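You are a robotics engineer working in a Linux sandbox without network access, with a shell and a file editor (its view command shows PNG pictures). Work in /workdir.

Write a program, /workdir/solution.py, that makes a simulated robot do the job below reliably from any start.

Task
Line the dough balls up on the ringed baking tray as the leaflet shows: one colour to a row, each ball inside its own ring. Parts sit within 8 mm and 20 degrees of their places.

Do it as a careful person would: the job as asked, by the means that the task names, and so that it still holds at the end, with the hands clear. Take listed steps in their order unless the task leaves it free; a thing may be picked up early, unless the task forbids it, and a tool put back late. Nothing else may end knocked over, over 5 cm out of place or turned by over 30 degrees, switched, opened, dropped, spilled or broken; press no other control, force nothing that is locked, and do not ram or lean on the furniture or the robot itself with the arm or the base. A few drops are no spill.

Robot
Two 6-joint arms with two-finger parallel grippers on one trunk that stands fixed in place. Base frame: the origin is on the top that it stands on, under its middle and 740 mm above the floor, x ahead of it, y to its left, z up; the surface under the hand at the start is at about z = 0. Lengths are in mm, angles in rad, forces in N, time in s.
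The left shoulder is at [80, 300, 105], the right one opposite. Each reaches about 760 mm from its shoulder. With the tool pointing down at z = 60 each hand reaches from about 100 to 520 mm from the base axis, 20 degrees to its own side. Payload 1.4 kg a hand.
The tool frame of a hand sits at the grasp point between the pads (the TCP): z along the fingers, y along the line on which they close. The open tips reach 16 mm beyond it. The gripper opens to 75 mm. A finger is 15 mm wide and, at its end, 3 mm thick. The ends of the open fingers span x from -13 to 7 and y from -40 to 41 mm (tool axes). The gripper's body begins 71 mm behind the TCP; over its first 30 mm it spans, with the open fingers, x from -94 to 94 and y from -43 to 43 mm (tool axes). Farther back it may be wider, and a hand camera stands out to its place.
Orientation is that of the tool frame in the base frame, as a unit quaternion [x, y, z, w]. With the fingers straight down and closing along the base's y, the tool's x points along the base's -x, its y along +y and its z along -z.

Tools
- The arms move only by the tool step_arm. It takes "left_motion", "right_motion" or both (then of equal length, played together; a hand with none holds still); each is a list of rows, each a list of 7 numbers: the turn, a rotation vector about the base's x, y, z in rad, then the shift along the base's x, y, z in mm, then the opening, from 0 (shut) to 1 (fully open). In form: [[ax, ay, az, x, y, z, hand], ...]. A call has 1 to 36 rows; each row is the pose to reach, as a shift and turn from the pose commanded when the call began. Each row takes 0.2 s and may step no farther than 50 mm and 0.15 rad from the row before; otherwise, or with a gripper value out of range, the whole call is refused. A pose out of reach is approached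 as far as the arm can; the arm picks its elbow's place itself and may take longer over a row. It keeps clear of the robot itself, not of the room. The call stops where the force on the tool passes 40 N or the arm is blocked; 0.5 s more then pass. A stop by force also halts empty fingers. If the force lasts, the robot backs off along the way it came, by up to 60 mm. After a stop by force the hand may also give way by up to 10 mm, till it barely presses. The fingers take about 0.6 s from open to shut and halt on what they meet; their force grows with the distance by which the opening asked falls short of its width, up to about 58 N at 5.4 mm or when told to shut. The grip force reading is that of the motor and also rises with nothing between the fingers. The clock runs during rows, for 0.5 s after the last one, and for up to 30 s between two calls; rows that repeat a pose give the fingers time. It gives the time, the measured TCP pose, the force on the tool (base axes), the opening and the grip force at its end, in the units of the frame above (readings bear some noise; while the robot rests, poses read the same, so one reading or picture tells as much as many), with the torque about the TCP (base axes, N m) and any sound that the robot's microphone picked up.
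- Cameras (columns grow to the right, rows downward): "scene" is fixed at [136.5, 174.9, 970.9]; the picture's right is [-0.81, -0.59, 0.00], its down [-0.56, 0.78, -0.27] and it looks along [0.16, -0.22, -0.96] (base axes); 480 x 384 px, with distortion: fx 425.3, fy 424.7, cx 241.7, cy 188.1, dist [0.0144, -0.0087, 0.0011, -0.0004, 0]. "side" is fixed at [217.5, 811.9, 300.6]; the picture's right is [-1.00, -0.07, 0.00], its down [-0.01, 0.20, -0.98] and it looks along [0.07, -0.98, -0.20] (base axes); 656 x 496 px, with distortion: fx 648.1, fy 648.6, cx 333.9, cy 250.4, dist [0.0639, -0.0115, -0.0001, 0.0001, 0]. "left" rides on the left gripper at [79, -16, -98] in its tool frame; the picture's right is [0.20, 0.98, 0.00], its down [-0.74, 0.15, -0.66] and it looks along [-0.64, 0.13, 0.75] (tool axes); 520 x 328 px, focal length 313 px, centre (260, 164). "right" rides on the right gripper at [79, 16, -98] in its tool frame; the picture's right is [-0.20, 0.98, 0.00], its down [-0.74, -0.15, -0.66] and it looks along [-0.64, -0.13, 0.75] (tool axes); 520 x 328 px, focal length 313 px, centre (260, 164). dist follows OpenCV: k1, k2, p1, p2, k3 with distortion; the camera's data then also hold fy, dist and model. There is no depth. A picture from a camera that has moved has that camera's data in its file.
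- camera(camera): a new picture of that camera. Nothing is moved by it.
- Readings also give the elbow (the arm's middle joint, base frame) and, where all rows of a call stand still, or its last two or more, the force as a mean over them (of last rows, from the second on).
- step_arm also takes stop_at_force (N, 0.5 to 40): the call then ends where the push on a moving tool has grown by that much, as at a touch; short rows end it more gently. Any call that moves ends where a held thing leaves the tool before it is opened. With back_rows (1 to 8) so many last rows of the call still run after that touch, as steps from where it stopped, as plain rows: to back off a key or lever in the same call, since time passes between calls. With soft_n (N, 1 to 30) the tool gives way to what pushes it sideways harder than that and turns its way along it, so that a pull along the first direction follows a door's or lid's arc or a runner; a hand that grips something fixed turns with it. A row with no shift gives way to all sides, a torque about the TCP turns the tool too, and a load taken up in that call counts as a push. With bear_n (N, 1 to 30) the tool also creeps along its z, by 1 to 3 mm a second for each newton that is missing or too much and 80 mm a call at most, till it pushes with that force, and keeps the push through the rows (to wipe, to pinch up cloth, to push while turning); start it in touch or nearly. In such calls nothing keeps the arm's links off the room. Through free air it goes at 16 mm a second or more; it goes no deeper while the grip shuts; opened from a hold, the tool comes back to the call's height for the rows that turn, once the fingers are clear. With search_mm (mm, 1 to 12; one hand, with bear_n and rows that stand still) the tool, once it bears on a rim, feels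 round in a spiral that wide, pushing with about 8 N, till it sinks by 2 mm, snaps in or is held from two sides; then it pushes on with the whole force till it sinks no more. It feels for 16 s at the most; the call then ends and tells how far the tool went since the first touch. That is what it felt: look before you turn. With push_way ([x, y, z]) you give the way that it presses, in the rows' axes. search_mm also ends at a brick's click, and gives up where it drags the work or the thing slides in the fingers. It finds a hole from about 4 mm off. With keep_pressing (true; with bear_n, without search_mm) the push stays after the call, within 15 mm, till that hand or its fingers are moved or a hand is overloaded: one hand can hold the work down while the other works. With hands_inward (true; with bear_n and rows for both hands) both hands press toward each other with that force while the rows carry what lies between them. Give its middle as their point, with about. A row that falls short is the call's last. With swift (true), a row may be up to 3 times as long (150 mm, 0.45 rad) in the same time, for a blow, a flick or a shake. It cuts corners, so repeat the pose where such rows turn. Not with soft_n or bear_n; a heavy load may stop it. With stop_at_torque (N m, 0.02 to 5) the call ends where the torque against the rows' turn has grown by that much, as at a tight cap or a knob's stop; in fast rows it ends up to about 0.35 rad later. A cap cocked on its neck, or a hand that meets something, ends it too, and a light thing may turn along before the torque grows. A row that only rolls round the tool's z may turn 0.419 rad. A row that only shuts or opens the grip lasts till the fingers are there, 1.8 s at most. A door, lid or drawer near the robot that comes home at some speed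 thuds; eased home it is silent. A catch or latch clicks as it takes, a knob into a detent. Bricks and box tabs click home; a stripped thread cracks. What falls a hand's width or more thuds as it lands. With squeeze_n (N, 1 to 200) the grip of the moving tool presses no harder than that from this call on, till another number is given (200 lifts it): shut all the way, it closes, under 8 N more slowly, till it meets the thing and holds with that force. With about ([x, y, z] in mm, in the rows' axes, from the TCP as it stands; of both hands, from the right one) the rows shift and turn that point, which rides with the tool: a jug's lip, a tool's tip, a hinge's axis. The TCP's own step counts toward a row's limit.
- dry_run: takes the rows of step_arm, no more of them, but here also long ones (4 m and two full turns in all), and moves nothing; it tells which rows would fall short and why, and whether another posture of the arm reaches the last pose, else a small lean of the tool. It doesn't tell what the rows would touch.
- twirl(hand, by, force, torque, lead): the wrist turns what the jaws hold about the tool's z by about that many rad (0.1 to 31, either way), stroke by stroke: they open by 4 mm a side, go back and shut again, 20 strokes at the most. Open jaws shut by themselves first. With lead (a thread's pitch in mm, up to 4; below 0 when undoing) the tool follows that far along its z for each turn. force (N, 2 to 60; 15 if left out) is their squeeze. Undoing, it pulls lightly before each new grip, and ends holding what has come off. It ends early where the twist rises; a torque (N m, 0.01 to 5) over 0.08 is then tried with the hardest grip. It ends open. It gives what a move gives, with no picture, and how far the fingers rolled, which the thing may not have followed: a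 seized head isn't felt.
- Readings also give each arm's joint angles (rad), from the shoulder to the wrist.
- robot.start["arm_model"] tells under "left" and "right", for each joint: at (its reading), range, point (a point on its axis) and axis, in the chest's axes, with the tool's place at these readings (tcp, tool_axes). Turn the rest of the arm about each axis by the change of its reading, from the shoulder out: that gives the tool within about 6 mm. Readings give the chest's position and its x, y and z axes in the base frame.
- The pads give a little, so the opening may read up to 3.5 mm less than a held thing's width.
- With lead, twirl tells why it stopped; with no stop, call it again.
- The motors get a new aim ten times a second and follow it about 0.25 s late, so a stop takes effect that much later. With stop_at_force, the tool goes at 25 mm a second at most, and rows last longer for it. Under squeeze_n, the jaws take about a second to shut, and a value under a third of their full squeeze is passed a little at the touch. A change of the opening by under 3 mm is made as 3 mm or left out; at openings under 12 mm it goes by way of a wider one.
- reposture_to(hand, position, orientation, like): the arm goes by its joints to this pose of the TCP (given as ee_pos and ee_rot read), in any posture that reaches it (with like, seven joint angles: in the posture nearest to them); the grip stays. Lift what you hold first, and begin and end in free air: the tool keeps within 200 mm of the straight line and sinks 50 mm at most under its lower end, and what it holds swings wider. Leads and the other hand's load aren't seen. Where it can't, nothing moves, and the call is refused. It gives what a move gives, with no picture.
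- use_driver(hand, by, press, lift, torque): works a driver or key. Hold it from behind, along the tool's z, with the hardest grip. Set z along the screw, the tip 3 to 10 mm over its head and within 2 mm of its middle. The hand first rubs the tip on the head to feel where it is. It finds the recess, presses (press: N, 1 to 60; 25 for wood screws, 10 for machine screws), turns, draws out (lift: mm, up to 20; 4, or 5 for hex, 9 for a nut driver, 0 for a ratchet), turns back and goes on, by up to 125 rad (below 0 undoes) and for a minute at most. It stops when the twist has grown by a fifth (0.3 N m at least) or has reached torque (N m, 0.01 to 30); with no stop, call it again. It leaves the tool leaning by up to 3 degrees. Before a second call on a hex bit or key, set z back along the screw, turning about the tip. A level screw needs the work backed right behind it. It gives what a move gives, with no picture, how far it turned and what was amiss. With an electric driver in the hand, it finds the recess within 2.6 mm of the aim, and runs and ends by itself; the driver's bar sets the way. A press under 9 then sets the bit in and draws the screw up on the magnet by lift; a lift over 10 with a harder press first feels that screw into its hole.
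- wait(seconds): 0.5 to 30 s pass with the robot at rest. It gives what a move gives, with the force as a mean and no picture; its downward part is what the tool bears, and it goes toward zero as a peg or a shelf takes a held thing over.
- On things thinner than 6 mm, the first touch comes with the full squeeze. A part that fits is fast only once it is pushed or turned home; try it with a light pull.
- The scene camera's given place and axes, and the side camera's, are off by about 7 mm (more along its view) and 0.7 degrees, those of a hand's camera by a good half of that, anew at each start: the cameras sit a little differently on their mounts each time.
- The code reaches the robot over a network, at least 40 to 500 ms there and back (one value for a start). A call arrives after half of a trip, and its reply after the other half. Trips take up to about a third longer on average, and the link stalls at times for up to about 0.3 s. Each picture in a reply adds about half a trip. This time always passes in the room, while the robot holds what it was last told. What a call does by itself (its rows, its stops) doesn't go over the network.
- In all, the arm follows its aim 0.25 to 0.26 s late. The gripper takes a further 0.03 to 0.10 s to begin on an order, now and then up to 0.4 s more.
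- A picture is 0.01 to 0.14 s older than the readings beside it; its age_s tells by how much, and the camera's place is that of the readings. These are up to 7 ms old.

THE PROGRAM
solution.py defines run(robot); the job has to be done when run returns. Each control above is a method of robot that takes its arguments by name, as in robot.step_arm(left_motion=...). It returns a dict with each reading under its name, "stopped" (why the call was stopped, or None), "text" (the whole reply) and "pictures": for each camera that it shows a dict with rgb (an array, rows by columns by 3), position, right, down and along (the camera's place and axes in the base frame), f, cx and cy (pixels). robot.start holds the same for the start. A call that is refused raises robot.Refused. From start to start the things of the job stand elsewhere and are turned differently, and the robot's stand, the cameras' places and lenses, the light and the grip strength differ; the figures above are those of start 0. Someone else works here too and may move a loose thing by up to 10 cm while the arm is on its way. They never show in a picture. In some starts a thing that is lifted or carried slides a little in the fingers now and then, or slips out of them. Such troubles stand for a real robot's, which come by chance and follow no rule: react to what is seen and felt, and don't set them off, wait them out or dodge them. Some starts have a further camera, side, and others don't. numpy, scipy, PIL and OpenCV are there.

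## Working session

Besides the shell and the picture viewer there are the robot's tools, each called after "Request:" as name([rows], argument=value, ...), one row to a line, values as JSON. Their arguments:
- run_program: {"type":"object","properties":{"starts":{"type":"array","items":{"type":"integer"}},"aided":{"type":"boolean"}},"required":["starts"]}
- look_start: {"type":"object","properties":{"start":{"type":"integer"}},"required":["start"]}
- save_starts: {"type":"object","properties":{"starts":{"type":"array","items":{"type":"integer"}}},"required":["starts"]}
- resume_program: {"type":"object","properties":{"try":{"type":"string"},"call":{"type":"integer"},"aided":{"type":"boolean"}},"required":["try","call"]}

Start 0 reads:
t: 0.0
left_ee_pos: [399.6, 296.4, 130.0]
left_ee_rot: [-0.004, 1.0, -0.004, 0.004]
left_contact_force: [-1.4, -0.5, -0.1]
left_ft_torque: [0.01, 0.03, 0.02]
left_grip_width: 75.1
left_grasp_force: 0.1
left_joint angles: [0.003, 0.433, 0.0, 1.276, 1.426, 1.562, 0.012]
left_elbow: [191.0, 299.1, 345.1]
right_ee_pos: [399.6, -296.6, 130.6]
right_ee_rot: [0.003, 1.0, 0.004, 0.003]
right_contact_force: [-0.1, 0.0, 0.3]
right_ft_torque: [0.0, 0.0, 0.02]
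right_grip_width: 75.1
right_grasp_force: 0.0
right_joint angles: [0.003, 0.435, 0.0, 1.271, 1.429, 1.562, 0.01]
right_elbow: [190.9, -299.0, 345.1]
chest position: [-0.1, 0.0, 105.2]
chest axes: [[1.0, 0.0, 0.0], [0.0, 1.0, 0.0], [0.0, 0.0, 1.0]]
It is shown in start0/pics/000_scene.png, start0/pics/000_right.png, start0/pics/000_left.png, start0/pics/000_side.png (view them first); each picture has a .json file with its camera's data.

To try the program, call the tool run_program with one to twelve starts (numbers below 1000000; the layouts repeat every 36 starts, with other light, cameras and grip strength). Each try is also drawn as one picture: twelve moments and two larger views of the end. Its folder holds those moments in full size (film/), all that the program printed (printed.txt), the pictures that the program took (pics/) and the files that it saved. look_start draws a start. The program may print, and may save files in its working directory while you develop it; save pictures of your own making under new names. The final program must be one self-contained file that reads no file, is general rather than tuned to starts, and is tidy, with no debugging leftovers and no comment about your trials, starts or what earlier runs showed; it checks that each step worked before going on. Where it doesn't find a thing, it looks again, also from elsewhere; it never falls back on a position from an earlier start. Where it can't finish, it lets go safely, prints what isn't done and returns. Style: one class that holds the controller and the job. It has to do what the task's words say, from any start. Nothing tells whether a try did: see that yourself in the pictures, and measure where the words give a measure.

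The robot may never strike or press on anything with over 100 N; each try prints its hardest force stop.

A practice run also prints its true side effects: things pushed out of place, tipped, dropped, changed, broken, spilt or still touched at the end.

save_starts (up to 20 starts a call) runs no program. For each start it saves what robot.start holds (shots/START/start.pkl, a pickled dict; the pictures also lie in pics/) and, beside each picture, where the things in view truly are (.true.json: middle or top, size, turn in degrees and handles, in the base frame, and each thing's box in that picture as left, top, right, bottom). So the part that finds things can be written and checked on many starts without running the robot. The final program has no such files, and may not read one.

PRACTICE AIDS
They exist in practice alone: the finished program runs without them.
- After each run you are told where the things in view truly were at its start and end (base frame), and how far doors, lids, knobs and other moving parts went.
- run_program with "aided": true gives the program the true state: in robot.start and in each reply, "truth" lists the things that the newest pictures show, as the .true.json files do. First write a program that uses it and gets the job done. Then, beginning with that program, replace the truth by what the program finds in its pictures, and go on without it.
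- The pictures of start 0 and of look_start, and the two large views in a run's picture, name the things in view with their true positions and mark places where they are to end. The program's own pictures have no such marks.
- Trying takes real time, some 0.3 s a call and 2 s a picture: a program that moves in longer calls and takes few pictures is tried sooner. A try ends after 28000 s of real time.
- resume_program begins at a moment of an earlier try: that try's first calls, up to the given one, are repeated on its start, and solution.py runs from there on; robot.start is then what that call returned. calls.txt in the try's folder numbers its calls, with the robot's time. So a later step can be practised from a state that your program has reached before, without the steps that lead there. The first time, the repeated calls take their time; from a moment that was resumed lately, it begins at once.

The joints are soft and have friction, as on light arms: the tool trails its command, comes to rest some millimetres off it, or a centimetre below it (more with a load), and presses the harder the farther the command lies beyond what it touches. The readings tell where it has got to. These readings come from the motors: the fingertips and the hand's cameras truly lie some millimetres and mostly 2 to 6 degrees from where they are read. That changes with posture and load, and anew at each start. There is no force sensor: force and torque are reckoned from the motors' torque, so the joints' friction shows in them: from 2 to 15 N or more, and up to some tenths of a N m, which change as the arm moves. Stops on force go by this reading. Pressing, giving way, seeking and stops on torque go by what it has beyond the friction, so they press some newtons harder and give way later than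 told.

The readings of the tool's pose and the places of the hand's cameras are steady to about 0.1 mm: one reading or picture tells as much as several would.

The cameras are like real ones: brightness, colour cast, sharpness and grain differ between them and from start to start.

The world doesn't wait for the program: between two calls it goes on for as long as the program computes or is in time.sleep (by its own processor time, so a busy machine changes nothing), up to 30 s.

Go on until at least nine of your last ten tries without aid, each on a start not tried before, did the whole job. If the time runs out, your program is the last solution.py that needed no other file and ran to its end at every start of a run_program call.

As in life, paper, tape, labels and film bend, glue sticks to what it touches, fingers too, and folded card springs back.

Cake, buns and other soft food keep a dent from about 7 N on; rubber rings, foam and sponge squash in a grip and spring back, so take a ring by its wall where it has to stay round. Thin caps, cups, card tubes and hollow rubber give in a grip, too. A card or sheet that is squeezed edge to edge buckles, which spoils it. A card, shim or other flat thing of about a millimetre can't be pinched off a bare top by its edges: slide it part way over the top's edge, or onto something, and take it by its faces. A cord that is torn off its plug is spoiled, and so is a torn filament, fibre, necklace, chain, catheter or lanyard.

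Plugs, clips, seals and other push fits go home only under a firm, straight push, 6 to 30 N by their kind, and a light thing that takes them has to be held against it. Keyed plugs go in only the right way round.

```bash
cd /workdir; ls -laR . | head -50; nproc; python3 -V; cat start0/pics/*.json
```

```text
.:
total 16
drwxr-xr-x  4 agent agent 4096 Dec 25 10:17 .
drwxr-xr-x 22 root  root  4096 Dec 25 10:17 ..
drwxr-xr-x  2 agent agent 4096 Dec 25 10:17 pics
drwxr-xr-x  3 agent agent 4096 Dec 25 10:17 start0

./pics:
total 8
drwxr-xr-x 2 agent agent 4096 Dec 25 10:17 .
drwxr-xr-x 4 agent agent 4096 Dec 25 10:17 ..

./start0:
total 12
drwxr-xr-x 3 agent agent 4096 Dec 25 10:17 .
drwxr-xr-x 4 agent agent 4096 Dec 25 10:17 ..
drwxr-xr-x 2 agent agent 4096 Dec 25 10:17 pics

./start0/pics:
total 1172
drwxr-xr-x 2 agent agent   4096 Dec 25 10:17 .
drwxr-xr-x 3 agent agent   4096 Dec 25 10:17 ..
-rw-r--r-- 1 agent agent    195 Jan  1  1970 000_left.json
-rw-r--r-- 1 agent agent 207253 Jan  1  1970 000_left.png
-rw-r--r-- 1 agent agent    196 Jan  1  1970 000_right.json
-rw-r--r-- 1 agent agent 224786 Jan  1  1970 000_right.png
-rw-r--r-- 1 agent agent    274 Jan  1  1970 000_scene.json
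-rw-r--r-- 1 agent agent 324279 Jan  1  1970 000_scene.png
-rw-r--r-- 1 agent agent    275 Jan  1  1970 000_side.json
-rw-r--r-- 1 agent agent 413149 Jan  1  1970 000_side.png
2
Python 3.13.15
{"position": [321.1, 279.4, 227.1], "right": [-0.212, 0.9772, -0.0103], "down": [0.7329, 0.1659, 0.6598], "along": [0.6464, 0.1322, -0.7514], "f": 313.0, "cx": 260.0, "cy": 164.0, "age_s": 0.045}{"position": [321.0, -280.8, 227.5], "right": [0.2089, 0.9779, 0.0097], "down": [0.7339, -0.1633, 0.6593], "along": [0.6463, -0.1306, -0.7518], "f": 313.0, "cx": 260.0, "cy": 164.0, "age_s": 0.04}{"position": [136.5, 174.9, 970.9], "right": [-0.8103, -0.586, 0.0], "down": [-0.5648, 0.7811, -0.2663], "along": [0.1561, -0.2158, -0.9639], "f": 425.3, "cx": 241.7, "cy": 188.1, "fy": 424.7, "dist": [0.0144, -0.0087, 0.0011, -0.0004, 0], "model": "radial", "age_s": 0.083}{"position": [217.5, 811.9, 300.6], "right": [-0.9977, -0.0671, 0.0], "down": [-0.0137, 0.2039, -0.9789], "along": [0.0657, -0.9767, -0.2044], "f": 648.1, "cx": 333.9, "cy": 250.4, "fy": 648.6, "dist": [0.0639, -0.0115, -0.0001, 0.0001, 0], "model": "radial", "age_s": 0.059}
```

View /workdir/start0/pics/000_scene.png

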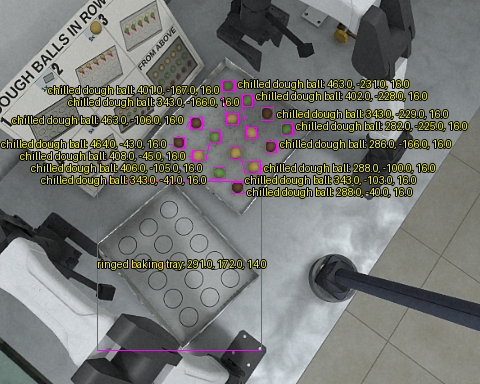

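View /workdir/start0/pics/000_right.png

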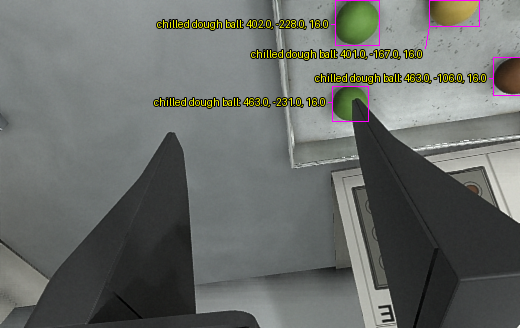

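View /workdir/start0/pics/000_left.png

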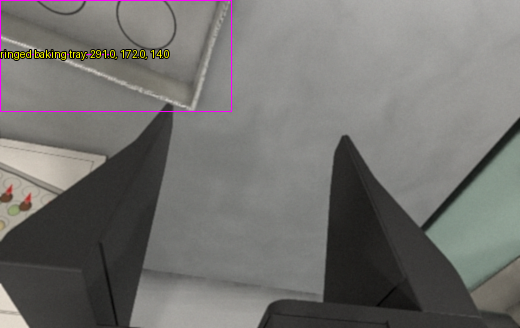

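View /workdir/start0/pics/000_side.png

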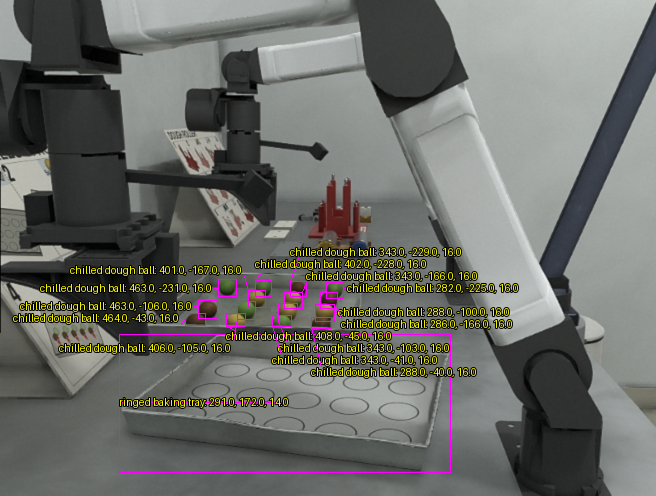

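Request:
save_starts(starts=[0,1,2,3,4,5,6,7,8,9,10,11,12,13,14,15,16,17,18,19])

```text
shots/0: start.pkl, pics/000_scene.true.json, pics/000_right.true.json, pics/000_left.true.json, pics/000_side.true.json
shots/1: start.pkl, pics/000_scene.true.json, pics/000_right.true.json, pics/000_left.true.json, pics/000_side.true.json
shots/2: start.pkl, pics/000_scene.true.json, pics/000_right.true.json, pics/000_left.true.json, pics/000_side.true.json
shots/3: start.pkl, pics/000_scene.true.json, pics/000_right.true.json, pics/000_left.true.json, pics/000_side.true.json
shots/4: start.pkl, pics/000_scene.true.json, pics/000_right.true.json, pics/000_left.true.json, pics/000_side.true.json
shots/5: start.pkl, pics/000_scene.true.json, pics/000_right.true.json, pics/000_left.true.json, pics/000_side.true.json
shots/6: start.pkl, pics/000_scene.true.json, pics/000_right.true.json, pics/000_left.true.json, pics/000_side.true.json
shots/7: start.pkl, pics/000_scene.true.json, pics/000_right.true.json, pics/000_left.true.json, pics/000_side.true.json
shots/8: start.pkl, pics/000_scene.true.json, pics/000_right.true.json, pics/000_left.true.json, pics/000_side.true.json
shots/9: start.pkl, pics/000_scene.true.json, pics/000_right.true.json, pics/000_left.true.json, pics/000_side.true.json
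shots/10: start.pkl, pics/000_scene.true.json, pics/000_right.true.json, pics/000_left.true.json, pics/000_side.true.json
shots/11: start.pkl, pics/000_scene.true.json, pics/000_right.true.json, pics/000_left.true.json, pics/000_side.true.json
shots/12: start.pkl, pics/000_scene.true.json, pics/000_right.true.json, pics/000_left.true.json, pics/000_side.true.json
shots/13: start.pkl, pics/000_scene.true.json, pics/000_right.true.json, pics/000_left.true.json, pics/000_side.true.json
shots/14: start.pkl, pics/000_scene.true.json, pics/000_right.true.json, pics/000_left.true.json, pics/000_side.true.json
shots/15: start.pkl, pics/000_scene.true.json, pics/000_right.true.json, pics/000_left.true.json, pics/000_side.true.json
shots/16: start.pkl, pics/000_scene.true.json, pics/000_right.true.json, pics/000_left.true.json, pics/000_side.true.json
shots/17: start.pkl, pics/000_scene.true.json, pics/000_right.true.json, pics/000_left.true.json, pics/000_side.true.json
shots/18: start.pkl, pics/000_scene.true.json, pics/000_right.true.json, pics/000_left.true.json, pics/000_side.true.json
shots/19: start.pkl, pics/000_scene.true.json, pics/000_right.true.json, pics/000_left.true.json, pics/000_side.true.json
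```

Request:
save_starts(starts=[20,21,22,23,24,25,26,27,28,29,30,31,32,33,34,35])

```text
shots/20: start.pkl, pics/000_scene.true.json, pics/000_right.true.json, pics/000_left.true.json, pics/000_side.true.json
shots/21: start.pkl, pics/000_scene.true.json, pics/000_right.true.json, pics/000_left.true.json, pics/000_side.true.json
shots/22: start.pkl, pics/000_scene.true.json, pics/000_right.true.json, pics/000_left.true.json, pics/000_side.true.json
shots/23: start.pkl, pics/000_scene.true.json, pics/000_right.true.json, pics/000_left.true.json, pics/000_side.true.json
shots/24: start.pkl, pics/000_scene.true.json, pics/000_right.true.json, pics/000_left.true.json, pics/000_side.true.json
shots/25: start.pkl, pics/000_scene.true.json, pics/000_right.true.json, pics/000_left.true.json, pics/000_side.true.json
shots/26: start.pkl, pics/000_scene.true.json, pics/000_right.true.json, pics/000_left.true.json, pics/000_side.true.json
shots/27: start.pkl, pics/000_scene.true.json, pics/000_right.true.json, pics/000_left.true.json, pics/000_side.true.json
shots/28: start.pkl, pics/000_scene.true.json, pics/000_right.true.json, pics/000_left.true.json, pics/000_side.true.json
shots/29: start.pkl, pics/000_scene.true.json, pics/000_right.true.json, pics/000_left.true.json, pics/000_side.true.json
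shots/30: start.pkl, pics/000_scene.true.json, pics/000_right.true.json, pics/000_left.true.json, pics/000_side.true.json
shots/31: start.pkl, pics/000_scene.true.json, pics/000_right.true.json, pics/000_left.true.json, pics/000_side.true.json
shots/32: start.pkl, pics/000_scene.true.json, pics/000_right.true.json, pics/000_left.true.json, pics/000_side.true.json
shots/33: start.pkl, pics/000_scene.true.json, pics/000_right.true.json, pics/000_left.true.json, pics/000_side.true.json
shots/34: start.pkl, pics/000_scene.true.json, pics/000_right.true.json, pics/000_left.true.json, pics/000_side.true.json
shots/35: start.pkl, pics/000_scene.true.json, pics/000_right.true.json, pics/000_left.true.json, pics/000_side.true.json
```

```bash
cd /workdir; ls -R shots/0 shots/1; cat shots/0/pics/000_scene.true.json; echo; python3 -c "
import pickle
s=pickle.load(open('shots/0/start.pkl','rb'))
for k,v in s.items():
    if k!='pictures': print(k,':',v)
for k,v in s['pictures'].items(): print(k,{a:(b.shape if a=='rgb' else b) for a,b in v.items()})
"; pip list 2>/dev/null
```

```text
shots/0:
pics
start.pkl

shots/0/pics:
000_left.json
000_left.png
000_left.true.json
000_right.json
000_right.png
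000_right.true.json
000_scene.json
000_scene.png
000_scene.true.json
000_side.json
000_side.png
000_side.true.json

shots/1:
pics
start.pkl

shots/1/pics:
000_left.json
000_left.png
000_left.true.json
000_right.json
000_right.png
000_right.true.json
000_scene.json
000_scene.png
000_scene.true.json
000_side.json
000_side.png
000_side.true.json
{"time_s": 0.0, "things": [{"name": "ringed baking tray", "centre": [291.0, 172.0, 14.0], "size": [289.0, 219.0, 28.0], "yaw": 170.0, "tilt": 0, "foot_top_z": [0.0, 29.0], "box": [97, 181, 261, 350]}, {"name": "chilled dough ball", "centre": [288.0, -100.0, 16.0], "size": [27.0, 27.0, 25.0], "yaw": -12.0, "tilt": 0, "foot_top_z": [3.0, 28.0], "box": [247, 161, 260, 173]}, {"name": "chilled dough ball", "centre": [408.0, -45.0, 16.0], "size": [27.0, 27.0, 25.0], "yaw": 85.0, "tilt": 0, "foot_top_z": [3.0, 28.0], "box": [192, 150, 203, 161]}, {"name": "chilled dough ball", "centre": [343.0, -166.0, 16.0], "size": [27.0, 27.0, 25.0], "yaw": 131.0, "tilt": 0, "foot_top_z": [3.0, 28.0], "box": [246, 127, 256, 138]}, {"name": "chilled dough ball", "centre": [401.0, -167.0, 16.0], "size": [27.0, 27.0, 25.0], "yaw": -136.0, "tilt": 0, "foot_top_z": [3.0, 28.0], "box": [226, 113, 238, 124]}, {"name": "chilled dough ball", "centre": [343.0, -103.0, 16.0], "size": [27.0, 27.0, 25.0], "yaw": -90.0, "tilt": 0, "foot_top_z": [3.0, 28.0], "box": [229, 146, 241, 159]}, {"name": "chilled dough ball", "centre": [463.0, -231.0, 16.0], "size": [27.0, 27.0, 25.0], "yaw": -2.0, "tilt": 0, "foot_top_z": [3.0, 28.0], "box": [222, 80, 234, 91]}, {"name": "chilled dough ball", "centre": [406.0, -105.0, 16.0], "size": [27.0, 27.0, 25.0], "yaw": -159.0, "tilt": 0, "foot_top_z": [3.0, 28.0], "box": [209, 131, 220, 142]}, {"name": "chilled dough ball", "centre":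 [402.0, -228.0, 16.0], "size": [27.0, 27.0, 25.0], "yaw": -109.0, "tilt": 0, "foot_top_z": [3.0, 28.0], "box": [242, 94, 252, 106]}, {"name": "chilled dough ball", "centre": [343.0, -41.0, 16.0], "size": [27.0, 27.0, 25.0], "yaw": -172.0, "tilt": 0, "foot_top_z": [3.0, 28.0], "box": [213, 167, 225, 178]}, {"name": "chilled dough ball", "centre": [282.0, -225.0, 16.0], "size": [27.0, 27.0, 25.0], "yaw": -110.0, "tilt": 0, "foot_top_z": [3.0, 28.0], "box": [281, 123, 292, 135]}, {"name": "chilled dough ball", "centre": [286.0, -166.0, 16.0], "size": [27.0, 27.0, 25.0], "yaw": -88.0, "tilt": 0, "foot_top_z": [3.0, 28.0], "box": [265, 141, 276, 152]}, {"name": "chilled dough ball", "centre": [343.0, -229.0, 16.0], "size": [27.0, 27.0, 25.0], "yaw": -68.0, "tilt": 0, "foot_top_z": [3.0, 28.0], "box": [261, 107, 273, 120]}, {"name": "chilled dough ball", "centre": [463.0, -106.0, 16.0], "size": [27.0, 27.0, 25.0], "yaw": -18.0, "tilt": 0, "foot_top_z": [3.0, 28.0], "box": [190, 117, 202, 129]}, {"name": "chilled dough ball", "centre": [288.0, -40.0, 16.0], "size": [27.0, 27.0, 25.0], "yaw": 176.0, "tilt": 0, "foot_top_z": [3.0, 28.0], "box": [231, 182, 243, 193]}, {"name": "chilled dough ball", "centre": [464.0, -43.0, 16.0], "size": [27.0, 27.0, 25.0], "yaw": -44.0, "tilt": 0, "foot_top_z": [3.0, 28.0], "box": [173, 137, 184, 148]}]}
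stopped : None
text : t: 0.0
left_ee_pos: [399.6, 296.4, 130.0]
left_ee_rot: [-0.004, 1.0, -0.004, 0.004]
left_contact_force: [-1.4, -0.5, -0.1]
left_ft_torque: [0.01, 0.03, 0.02]
left_grip_width: 75.1
left_grasp_force: 0.1
left_joint angles: [0.003, 0.433, 0.0, 1.276, 1.426, 1.562, 0.012]
left_elbow: [191.0, 299.1, 345.1]
right_ee_pos: [399.6, -296.6, 130.6]
right_ee_rot: [0.003, 1.0, 0.004, 0.003]
right_contact_force: [-0.1, 0.0, 0.3]
right_ft_torque: [0.0, 0.0, 0.02]
right_grip_width: 75.1
right_grasp_force: 0.0
right_joint angles: [0.003, 0.435, 0.0, 1.271, 1.429, 1.562, 0.01]
right_elbow: [190.9, -299.0, 345.1]
chest position: [-0.1, 0.0, 105.2]
chest axes: [[1.0, 0.0, 0.0], [0.0, 1.0, 0.0], [0.0, 0.0, 1.0]]
t : 0.0
left_ee_pos : [399.6, 296.4, 130.0]
left_ee_rot : [-0.004, 1.0, -0.004, 0.004]
left_contact_force : [-1.4, -0.5, -0.1]
left_ft_torque : [0.01, 0.03, 0.02]
left_grip_width : 75.1
left_grasp_force : 0.1
left_joint angles : [0.003, 0.433, 0.0, 1.276, 1.426, 1.562, 0.012]
left_elbow : [191.0, 299.1, 345.1]
right_ee_pos : [399.6, -296.6, 130.6]
right_ee_rot : [0.003, 1.0, 0.004, 0.003]
right_contact_force : [-0.1, 0.0, 0.3]
right_ft_torque : [0.0, 0.0, 0.02]
right_grip_width : 75.1
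right_grasp_force : 0.0
right_joint angles : [0.003, 0.435, 0.0, 1.271, 1.429, 1.562, 0.01]
right_elbow : [190.9, -299.0, 345.1]
chest position : [-0.1, 0.0, 105.2]
chest axes : [[1.0, 0.0, 0.0], [0.0, 1.0, 0.0], [0.0, 0.0, 1.0]]
arm_model : {'left': {'at': [0.00436, 0.43267, 0.0, 1.27531, 1.42541, 1.56137, 0.01292], 'range': [[-2.58309, 3.01942], [-1.53589, 2.05949], [0.0, 0.0], [0.03491, 3.05433], [-1.53589, 1.53589], [0.03491, 3.10669], [-2.05949, 2.05949]], 'point': [[60.0, 300.0, -40.9], [80.0, 299.9, 0.0], [80.0, 299.9, 0.0], [190.7, 299.4, 239.7], [441.6, 298.3, 265.6], [481.7, 298.2, 191.9], [442.5, 298.0, 156.3]], 'axis': [[0.0, 0.0, -1.0], [0.0043, 1.0, 0.0], [0.0, 0.0, 0.0], [0.0043, 1.0, 0.0], [0.0043, 1.0, 0.0], [1.0, -0.0043, 0.0082], [-0.0081, 0.0094, 0.9999]], 'slides': [False, False, False, False, False, False, False], 'tcp': [399.6, 296.4, 25.0], 'tool_axes': [[-0.9999, -0.0086, -0.0081], [-0.0085, 0.9999, -0.0095], [0.0081, -0.0094, -0.9999]]}, 'right': {'at': [0.00419, 0.43406, 0.0, 1.27112, 1.42908, 1.56207, 0.01117], 'range': [[-2.58309, 3.01942], [-1.53589, 2.05949], [0.0, 0.0], [0.03491, 3.05433], [-1.53589, 1.53589], [0.03491, 3.10669], [-2.05949, 2.05949]], 'point': [[60.0, -300.0, -40.9], [80.0, -299.9, 0.0], [80.0, -299.9, 0.0], [191.0, -299.4, 239.6], [441.9, -298.4, 266.2], [481.9, -298.2, 192.5], [442.7, -298.1, 156.9]], 'axis': [[0.0, 0.0, 1.0], [-0.0042, 1.0, 0.0], [0.0, 0.0, 0.0], [-0.0042, 1.0, 0.0], [-0.0042, 1.0, 0.0], [-1.0, -0.0042, -0.0074], [0.0073, 0.0087, -0.9999]], 'slides': [False, False, False, False, False, False, False], 'tcp': [399.6, -296.6, 25.6], 'tool_axes': [[-1.0, 0.007, -0.0073], [0.0069, 0.9999, 0.0087], [0.0073, 0.0087, -0.9999]]}}
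scene {'position': array([136.5, 174.9, 970.9]), 'right': array([-0.8103, -0.586 ,  0.    ]), 'down': array([-0.5648,  0.7811, -0.2663]), 'along': array([ 0.1561, -0.2158, -0.9639]), 'f': 425.3, 'cx': 241.7, 'cy': 188.1, 'fy': 424.7, 'dist': array([ 0.0144, -0.0087,  0.0011, -0.0004,  0.    ]), 'model': 'radial', 'age_s': 0.083, 'rgb': (384, 480, 3)}
right {'position': array([ 321. , -280.8,  227.5]), 'right': array([0.2089, 0.9779, 0.0097]), 'down': array([ 0.7339, -0.1633,  0.6593]), 'along': array([ 0.6463, -0.1306, -0.7518]), 'f': 313.0, 'cx': 260.0, 'cy': 164.0, 'age_s': 0.04, 'rgb': (328, 520, 3)}
left {'position': array([321.1, 279.4, 227.1]), 'right': array([-0.212 ,  0.9772, -0.0103]), 'down': array([0.7329, 0.1659, 0.6598]), 'along': array([ 0.6464,  0.1322, -0.7514]), 'f': 313.0, 'cx': 260.0, 'cy': 164.0, 'age_s': 0.045, 'rgb': (328, 520, 3)}
side {'position': array([217.5, 811.9, 300.6]), 'right': array([-0.9977, -0.0671,  0.    ]), 'down': array([-0.0137,  0.2039, -0.9789]), 'along': array([ 0.0657, -0.9767, -0.2044]), 'f': 648.1, 'cx': 333.9, 'cy': 250.4, 'fy': 648.6, 'dist': array([ 0.0639, -0.0115, -0.0001,  0.0001,  0.    ]), 'model': 'radial', 'age_s': 0.059, 'rgb': (496, 656, 3)}
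```

```bash
cd /workdir; mkdir -p dev; cat > dev/mont.py <<'E'
import pickle,cv2,numpy as np,json
def load(i): return pickle.load(open(f'shots/{i}/start.pkl','rb'))
for k in range(3):
    ims=[]
    for i in range(k*12,k*12+12):
        im=load(i)['pictures']['scene']['rgb'][...,::-1].copy()
        cv2.putText(im,str(i),(5,25),0,0.9,(0,0,255),2)
        ims.append(im)
    cv2.imwrite(f'dev/m{k}.png',np.vstack([np.hstack(ims[r*4:r*4+4]) for r in range(3)]))
im=load(0)['pictures']['scene']['rgb'][...,::-1]
cv2.imwrite('dev/s0.png',cv2.resize(im,None,fx=3,fy=3,interpolation=cv2.INTER_CUBIC))
for i in range(36):
    s=load(i); t=json.load(open(f'shots/{i}/pics/000_scene.true.json'))['things']
    b=np.array([x['centre'] for x in t if 'ball' in x['name']])
    print(i,list(s['pictures']),[(x['name'],x['centre'],x['size'],x['yaw']) for x in t if 'ball' not in x['name']],len(b),b.min(0),b.max(0),{tuple(x['size']) for x in t if 'ball' in x['name']},s['pictures']['scene']['position'])
E
python3 dev/mont.py
```

```text
0 ['scene', 'right', 'left', 'side'] [('ringed baking tray', [291.0, 172.0, 14.0], [289.0, 219.0, 28.0], 170.0)] 15 [ 282. -231.   16.] [464. -40.  16.] {(27.0, 27.0, 25.0)} [136.5 174.9 970.9]
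1 ['scene', 'right', 'left', 'side'] [('ringed baking tray', [302.0, 364.0, 14.0], [289.0, 219.0, 28.0], -107.0)] 15 [ 190. -197.   16.] [386.   5.  16.] {(27.0, 27.0, 25.0)} [  35.6  116.9 1055.4]
2 ['scene', 'right', 'left', 'side'] [('ringed baking tray', [312.0, 432.0, 14.0], [289.0, 219.0, 28.0], 64.0)] 15 [165. -98.  16.] [397. 138.  16.] {(27.0, 27.0, 25.0)} [ 360.   168.7 1111. ]
3 ['scene', 'right', 'left', 'side'] [('ringed baking tray', [313.0, 395.0, 14.0], [289.0, 219.0, 28.0], 144.0)] 15 [ 158. -184.   16.] [367.  30.  16.] {(27.0, 27.0, 25.0)} [ 177.5 -140.1 1056.1]
4 ['scene', 'right', 'left', 'side'] [('ringed baking tray', [307.0, 231.0, 14.0], [289.0, 219.0, 28.0], -31.0)] 15 [ 189. -271.   16.] [374. -77.  16.] {(27.0, 27.0, 25.0)} [  36.4  -23.1 1024.9]
5 ['scene', 'right', 'left', 'side'] [('ringed baking tray', [289.0, 292.0, 14.0], [289.0, 219.0, 28.0], 103.0)] 15 [ 166. -160.   16.] [366.  46.  16.] {(27.0, 27.0, 25.0)} [ 193.4 -204.3  995.2]
6 ['scene', 'right', 'left', 'side'] [('ringed baking tray', [288.0, 604.0, 14.0], [289.0, 219.0, 28.0], -40.0)] 15 [189. 130.  16.] [375. 323.  16.] {(27.0, 27.0, 25.0)} [-137.7 -128.3 1447. ]
7 ['scene', 'right', 'left', 'side'] [('ringed baking tray', [288.0, 423.0, 14.0], [289.0, 219.0, 28.0], -101.0)] 15 [136. -95.  16.] [368. 143.  16.] {(27.0, 27.0, 25.0)} [ -75.6    5.8 1038.3]
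8 ['scene', 'right', 'left', 'side'] [('ringed baking tray', [250.0, 66.0, 14.0], [289.0, 219.0, 28.0], -12.0)] 15 [ 198. -367.   16.] [ 405. -153.   16.] {(27.0, 27.0, 25.0)} [  32.9   52.6 1007.6]
9 ['scene', 'right', 'left', 'side'] [('ringed baking tray', [264.0, 77.0, 14.0], [289.0, 219.0, 28.0], 22.0)] 15 [ 202. -395.   16.] [ 434. -159.   16.] {(27.0, 27.0, 25.0)} [ 21.1 161.2 944.8]
10 ['scene', 'right', 'left', 'side'] [('ringed baking tray', [298.0, 417.0, 14.0], [289.0, 219.0, 28.0], 177.0)] 15 [ 157. -144.   16.] [405. 108.  16.] {(27.0, 27.0, 25.0)} [  37.2  291.1 1040. ]
11 ['scene', 'right', 'left', 'side'] [('ringed baking tray', [355.0, 478.0, 14.0], [289.0, 219.0, 28.0], -102.0)] 15 [129. -98.  16.] [376. 151.  16.] {(27.0, 27.0, 25.0)} [ -53.5  262.3 1080.2]
12 ['scene', 'right', 'left', 'side'] [('ringed baking tray', [274.0, 542.0, 14.0], [289.0, 219.0, 28.0], -113.0)] 15 [174.  67.  16.] [367. 267.  16.] {(27.0, 27.0, 25.0)} [ -36.4   88.3 1124.5]
13 ['scene', 'right', 'left', 'side'] [('ringed baking tray', [254.0, 538.0, 14.0], [289.0, 219.0, 28.0], 72.0)] 15 [236.  41.  16.] [434. 247.  16.] {(27.0, 27.0, 25.0)} [ -29.7   74.5 1124.4]
14 ['scene', 'right', 'left', 'side'] [('ringed baking tray', [327.0, 206.0, 14.0], [289.0, 219.0, 28.0], 166.0)] 15 [ 264. -282.   16.] [456. -82.  16.] {(27.0, 27.0, 25.0)} [139.1 -11.7 998.5]
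15 ['scene', 'right', 'left', 'side'] [('ringed baking tray', [243.0, 524.0, 14.0], [289.0, 219.0, 28.0], 168.0)] 15 [224.  90.  16.] [410. 285.  16.] {(27.0, 27.0, 25.0)} [-104.9   50.  1083.2]
16 ['scene', 'right', 'left', 'side'] [('ringed baking tray', [344.0, 321.0, 14.0], [289.0, 219.0, 28.0], 70.0)] 15 [ 182. -206.   16.] [421.  39.  16.] {(27.0, 27.0, 25.0)} [ 273.   -26.8 1049.9]
17 ['scene', 'right', 'left', 'side'] [('ringed baking tray', [292.0, 599.0, 14.0], [289.0, 219.0, 28.0], 35.0)] 15 [226.  85.  16.] [450. 315.  16.] {(27.0, 27.0, 25.0)} [ 214.3 -135.3 1138.3]
18 ['scene', 'right', 'left', 'side'] [('ringed baking tray', [326.0, 247.0, 14.0], [289.0, 219.0, 28.0], -44.0)] 15 [ 220. -211.   16.] [408. -15.  16.] {(27.0, 27.0, 25.0)} [  43.2  -31.9 1005.5]
19 ['scene', 'right', 'left', 'side'] [('ringed baking tray', [305.0, 176.0, 14.0], [289.0, 219.0, 28.0], -79.0)] 15 [ 227. -298.   16.] [424. -95.  16.] {(27.0, 27.0, 25.0)} [ 85.7 173.4 969.6]
20 ['scene', 'right', 'left', 'side'] [('ringed baking tray', [209.0, 539.0, 14.0], [289.0, 219.0, 28.0], -4.0)] 15 [181.  31.  16.] [364. 223.  16.] {(27.0, 27.0, 25.0)} [ -68.   -37.4 1085.5]
21 ['scene', 'right', 'left', 'side'] [('ringed baking tray', [309.0, 500.0, 14.0], [289.0, 219.0, 28.0], -61.0)] 15 [126. -68.  16.] [334. 147.  16.] {(27.0, 27.0, 25.0)} [  66.8  119.1 1130.6]
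22 ['scene', 'right', 'left', 'side'] [('ringed baking tray', [350.0, 367.0, 14.0], [289.0, 219.0, 28.0], -100.0)] 15 [155. -88.  16.] [356. 120.  16.] {(27.0, 27.0, 25.0)} [  68.7  357.6 1016. ]
23 ['scene', 'right', 'left', 'side'] [('ringed baking tray', [294.0, 279.0, 14.0], [289.0, 219.0, 28.0], -101.0)] 15 [ 199. -253.   16.] [389. -56.  16.] {(27.0, 27.0, 25.0)} [ 256.2  177.1 1036.5]
24 ['scene', 'right', 'left', 'side'] [('ringed baking tray', [332.0, 179.0, 14.0], [289.0, 219.0, 28.0], 158.0)] 15 [ 276. -282.   16.] [464. -87.  16.] {(27.0, 27.0, 25.0)} [116.6  70.8 988.6]
25 ['scene', 'right', 'left', 'side'] [('ringed baking tray', [301.0, 195.0, 14.0], [289.0, 219.0, 28.0], -75.0)] 15 [ 188. -340.   16.] [ 387. -135.   16.] {(27.0, 27.0, 25.0)} [ 110.2  120.3 1030.4]
26 ['scene', 'right', 'left', 'side'] [('ringed baking tray', [290.0, 211.0, 14.0], [289.0, 219.0, 28.0], 112.0)] 15 [ 216. -243.   16.] [410. -44.  16.] {(27.0, 27.0, 25.0)} [ 221.7   -8.2 1023.1]
27 ['scene', 'right', 'left', 'side'] [('ringed baking tray', [335.0, 200.0, 14.0], [289.0, 219.0, 28.0], -100.0)] 15 [ 247. -266.   16.] [447. -61.  16.] {(27.0, 27.0, 25.0)} [139.1  -7.6 989.6]
28 ['scene', 'right', 'left', 'side'] [('ringed baking tray', [256.0, 527.0, 14.0], [289.0, 219.0, 28.0], -152.0)] 15 [212.  37.  16.] [424. 253.  16.] {(27.0, 27.0, 25.0)} [  41.6   59.2 1503.1]
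29 ['scene', 'right', 'left', 'side'] [('ringed baking tray', [273.0, 388.0, 14.0], [289.0, 219.0, 28.0], -87.0)] 15 [246. -76.  16.] [429. 114.  16.] {(27.0, 27.0, 25.0)} [ 294.9  326.  1064.4]
30 ['scene', 'right', 'left', 'side'] [('ringed baking tray', [301.0, 206.0, 14.0], [289.0, 219.0, 28.0], 7.0)] 15 [ 237. -293.   16.] [436. -87.  16.] {(27.0, 27.0, 25.0)} [-178.9   48.6 1272.1]
31 ['scene', 'right', 'left', 'side'] [('ringed baking tray', [315.0, 348.0, 14.0], [289.0, 219.0, 28.0], 96.0)] 15 [ 191. -227.   16.] [421.   7.  16.] {(27.0, 27.0, 25.0)} [   4.5 -119.7  992.9]
32 ['scene', 'right', 'left', 'side'] [('ringed baking tray', [244.0, 317.0, 14.0], [289.0, 219.0, 28.0], -85.0)] 15 [ 163. -173.   16.] [364.  35.  16.] {(27.0, 27.0, 25.0)} [  54.5   67.7 1039.4]
33 ['scene', 'right', 'left', 'side'] [('ringed baking tray', [327.0, 425.0, 14.0], [289.0, 219.0, 28.0], 131.0)] 15 [141. -88.  16.] [345. 122.  16.] {(27.0, 27.0, 25.0)} [ -54.4  366.3 1040.4]
34 ['scene', 'right', 'left', 'side'] [('ringed baking tray', [328.0, 231.0, 14.0], [289.0, 219.0, 28.0], 112.0)] 15 [ 207. -304.   16.] [442. -63.  16.] {(27.0, 27.0, 25.0)} [ 138.2   88.9 1028.1]
35 ['scene', 'right', 'left', 'side'] [('ringed baking tray', [313.0, 185.0, 14.0], [289.0, 219.0, 28.0], 16.0)] 15 [ 217. -269.   16.] [417. -63.  16.] {(27.0, 27.0, 25.0)} [  70.3  113.8 1010.6]
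```

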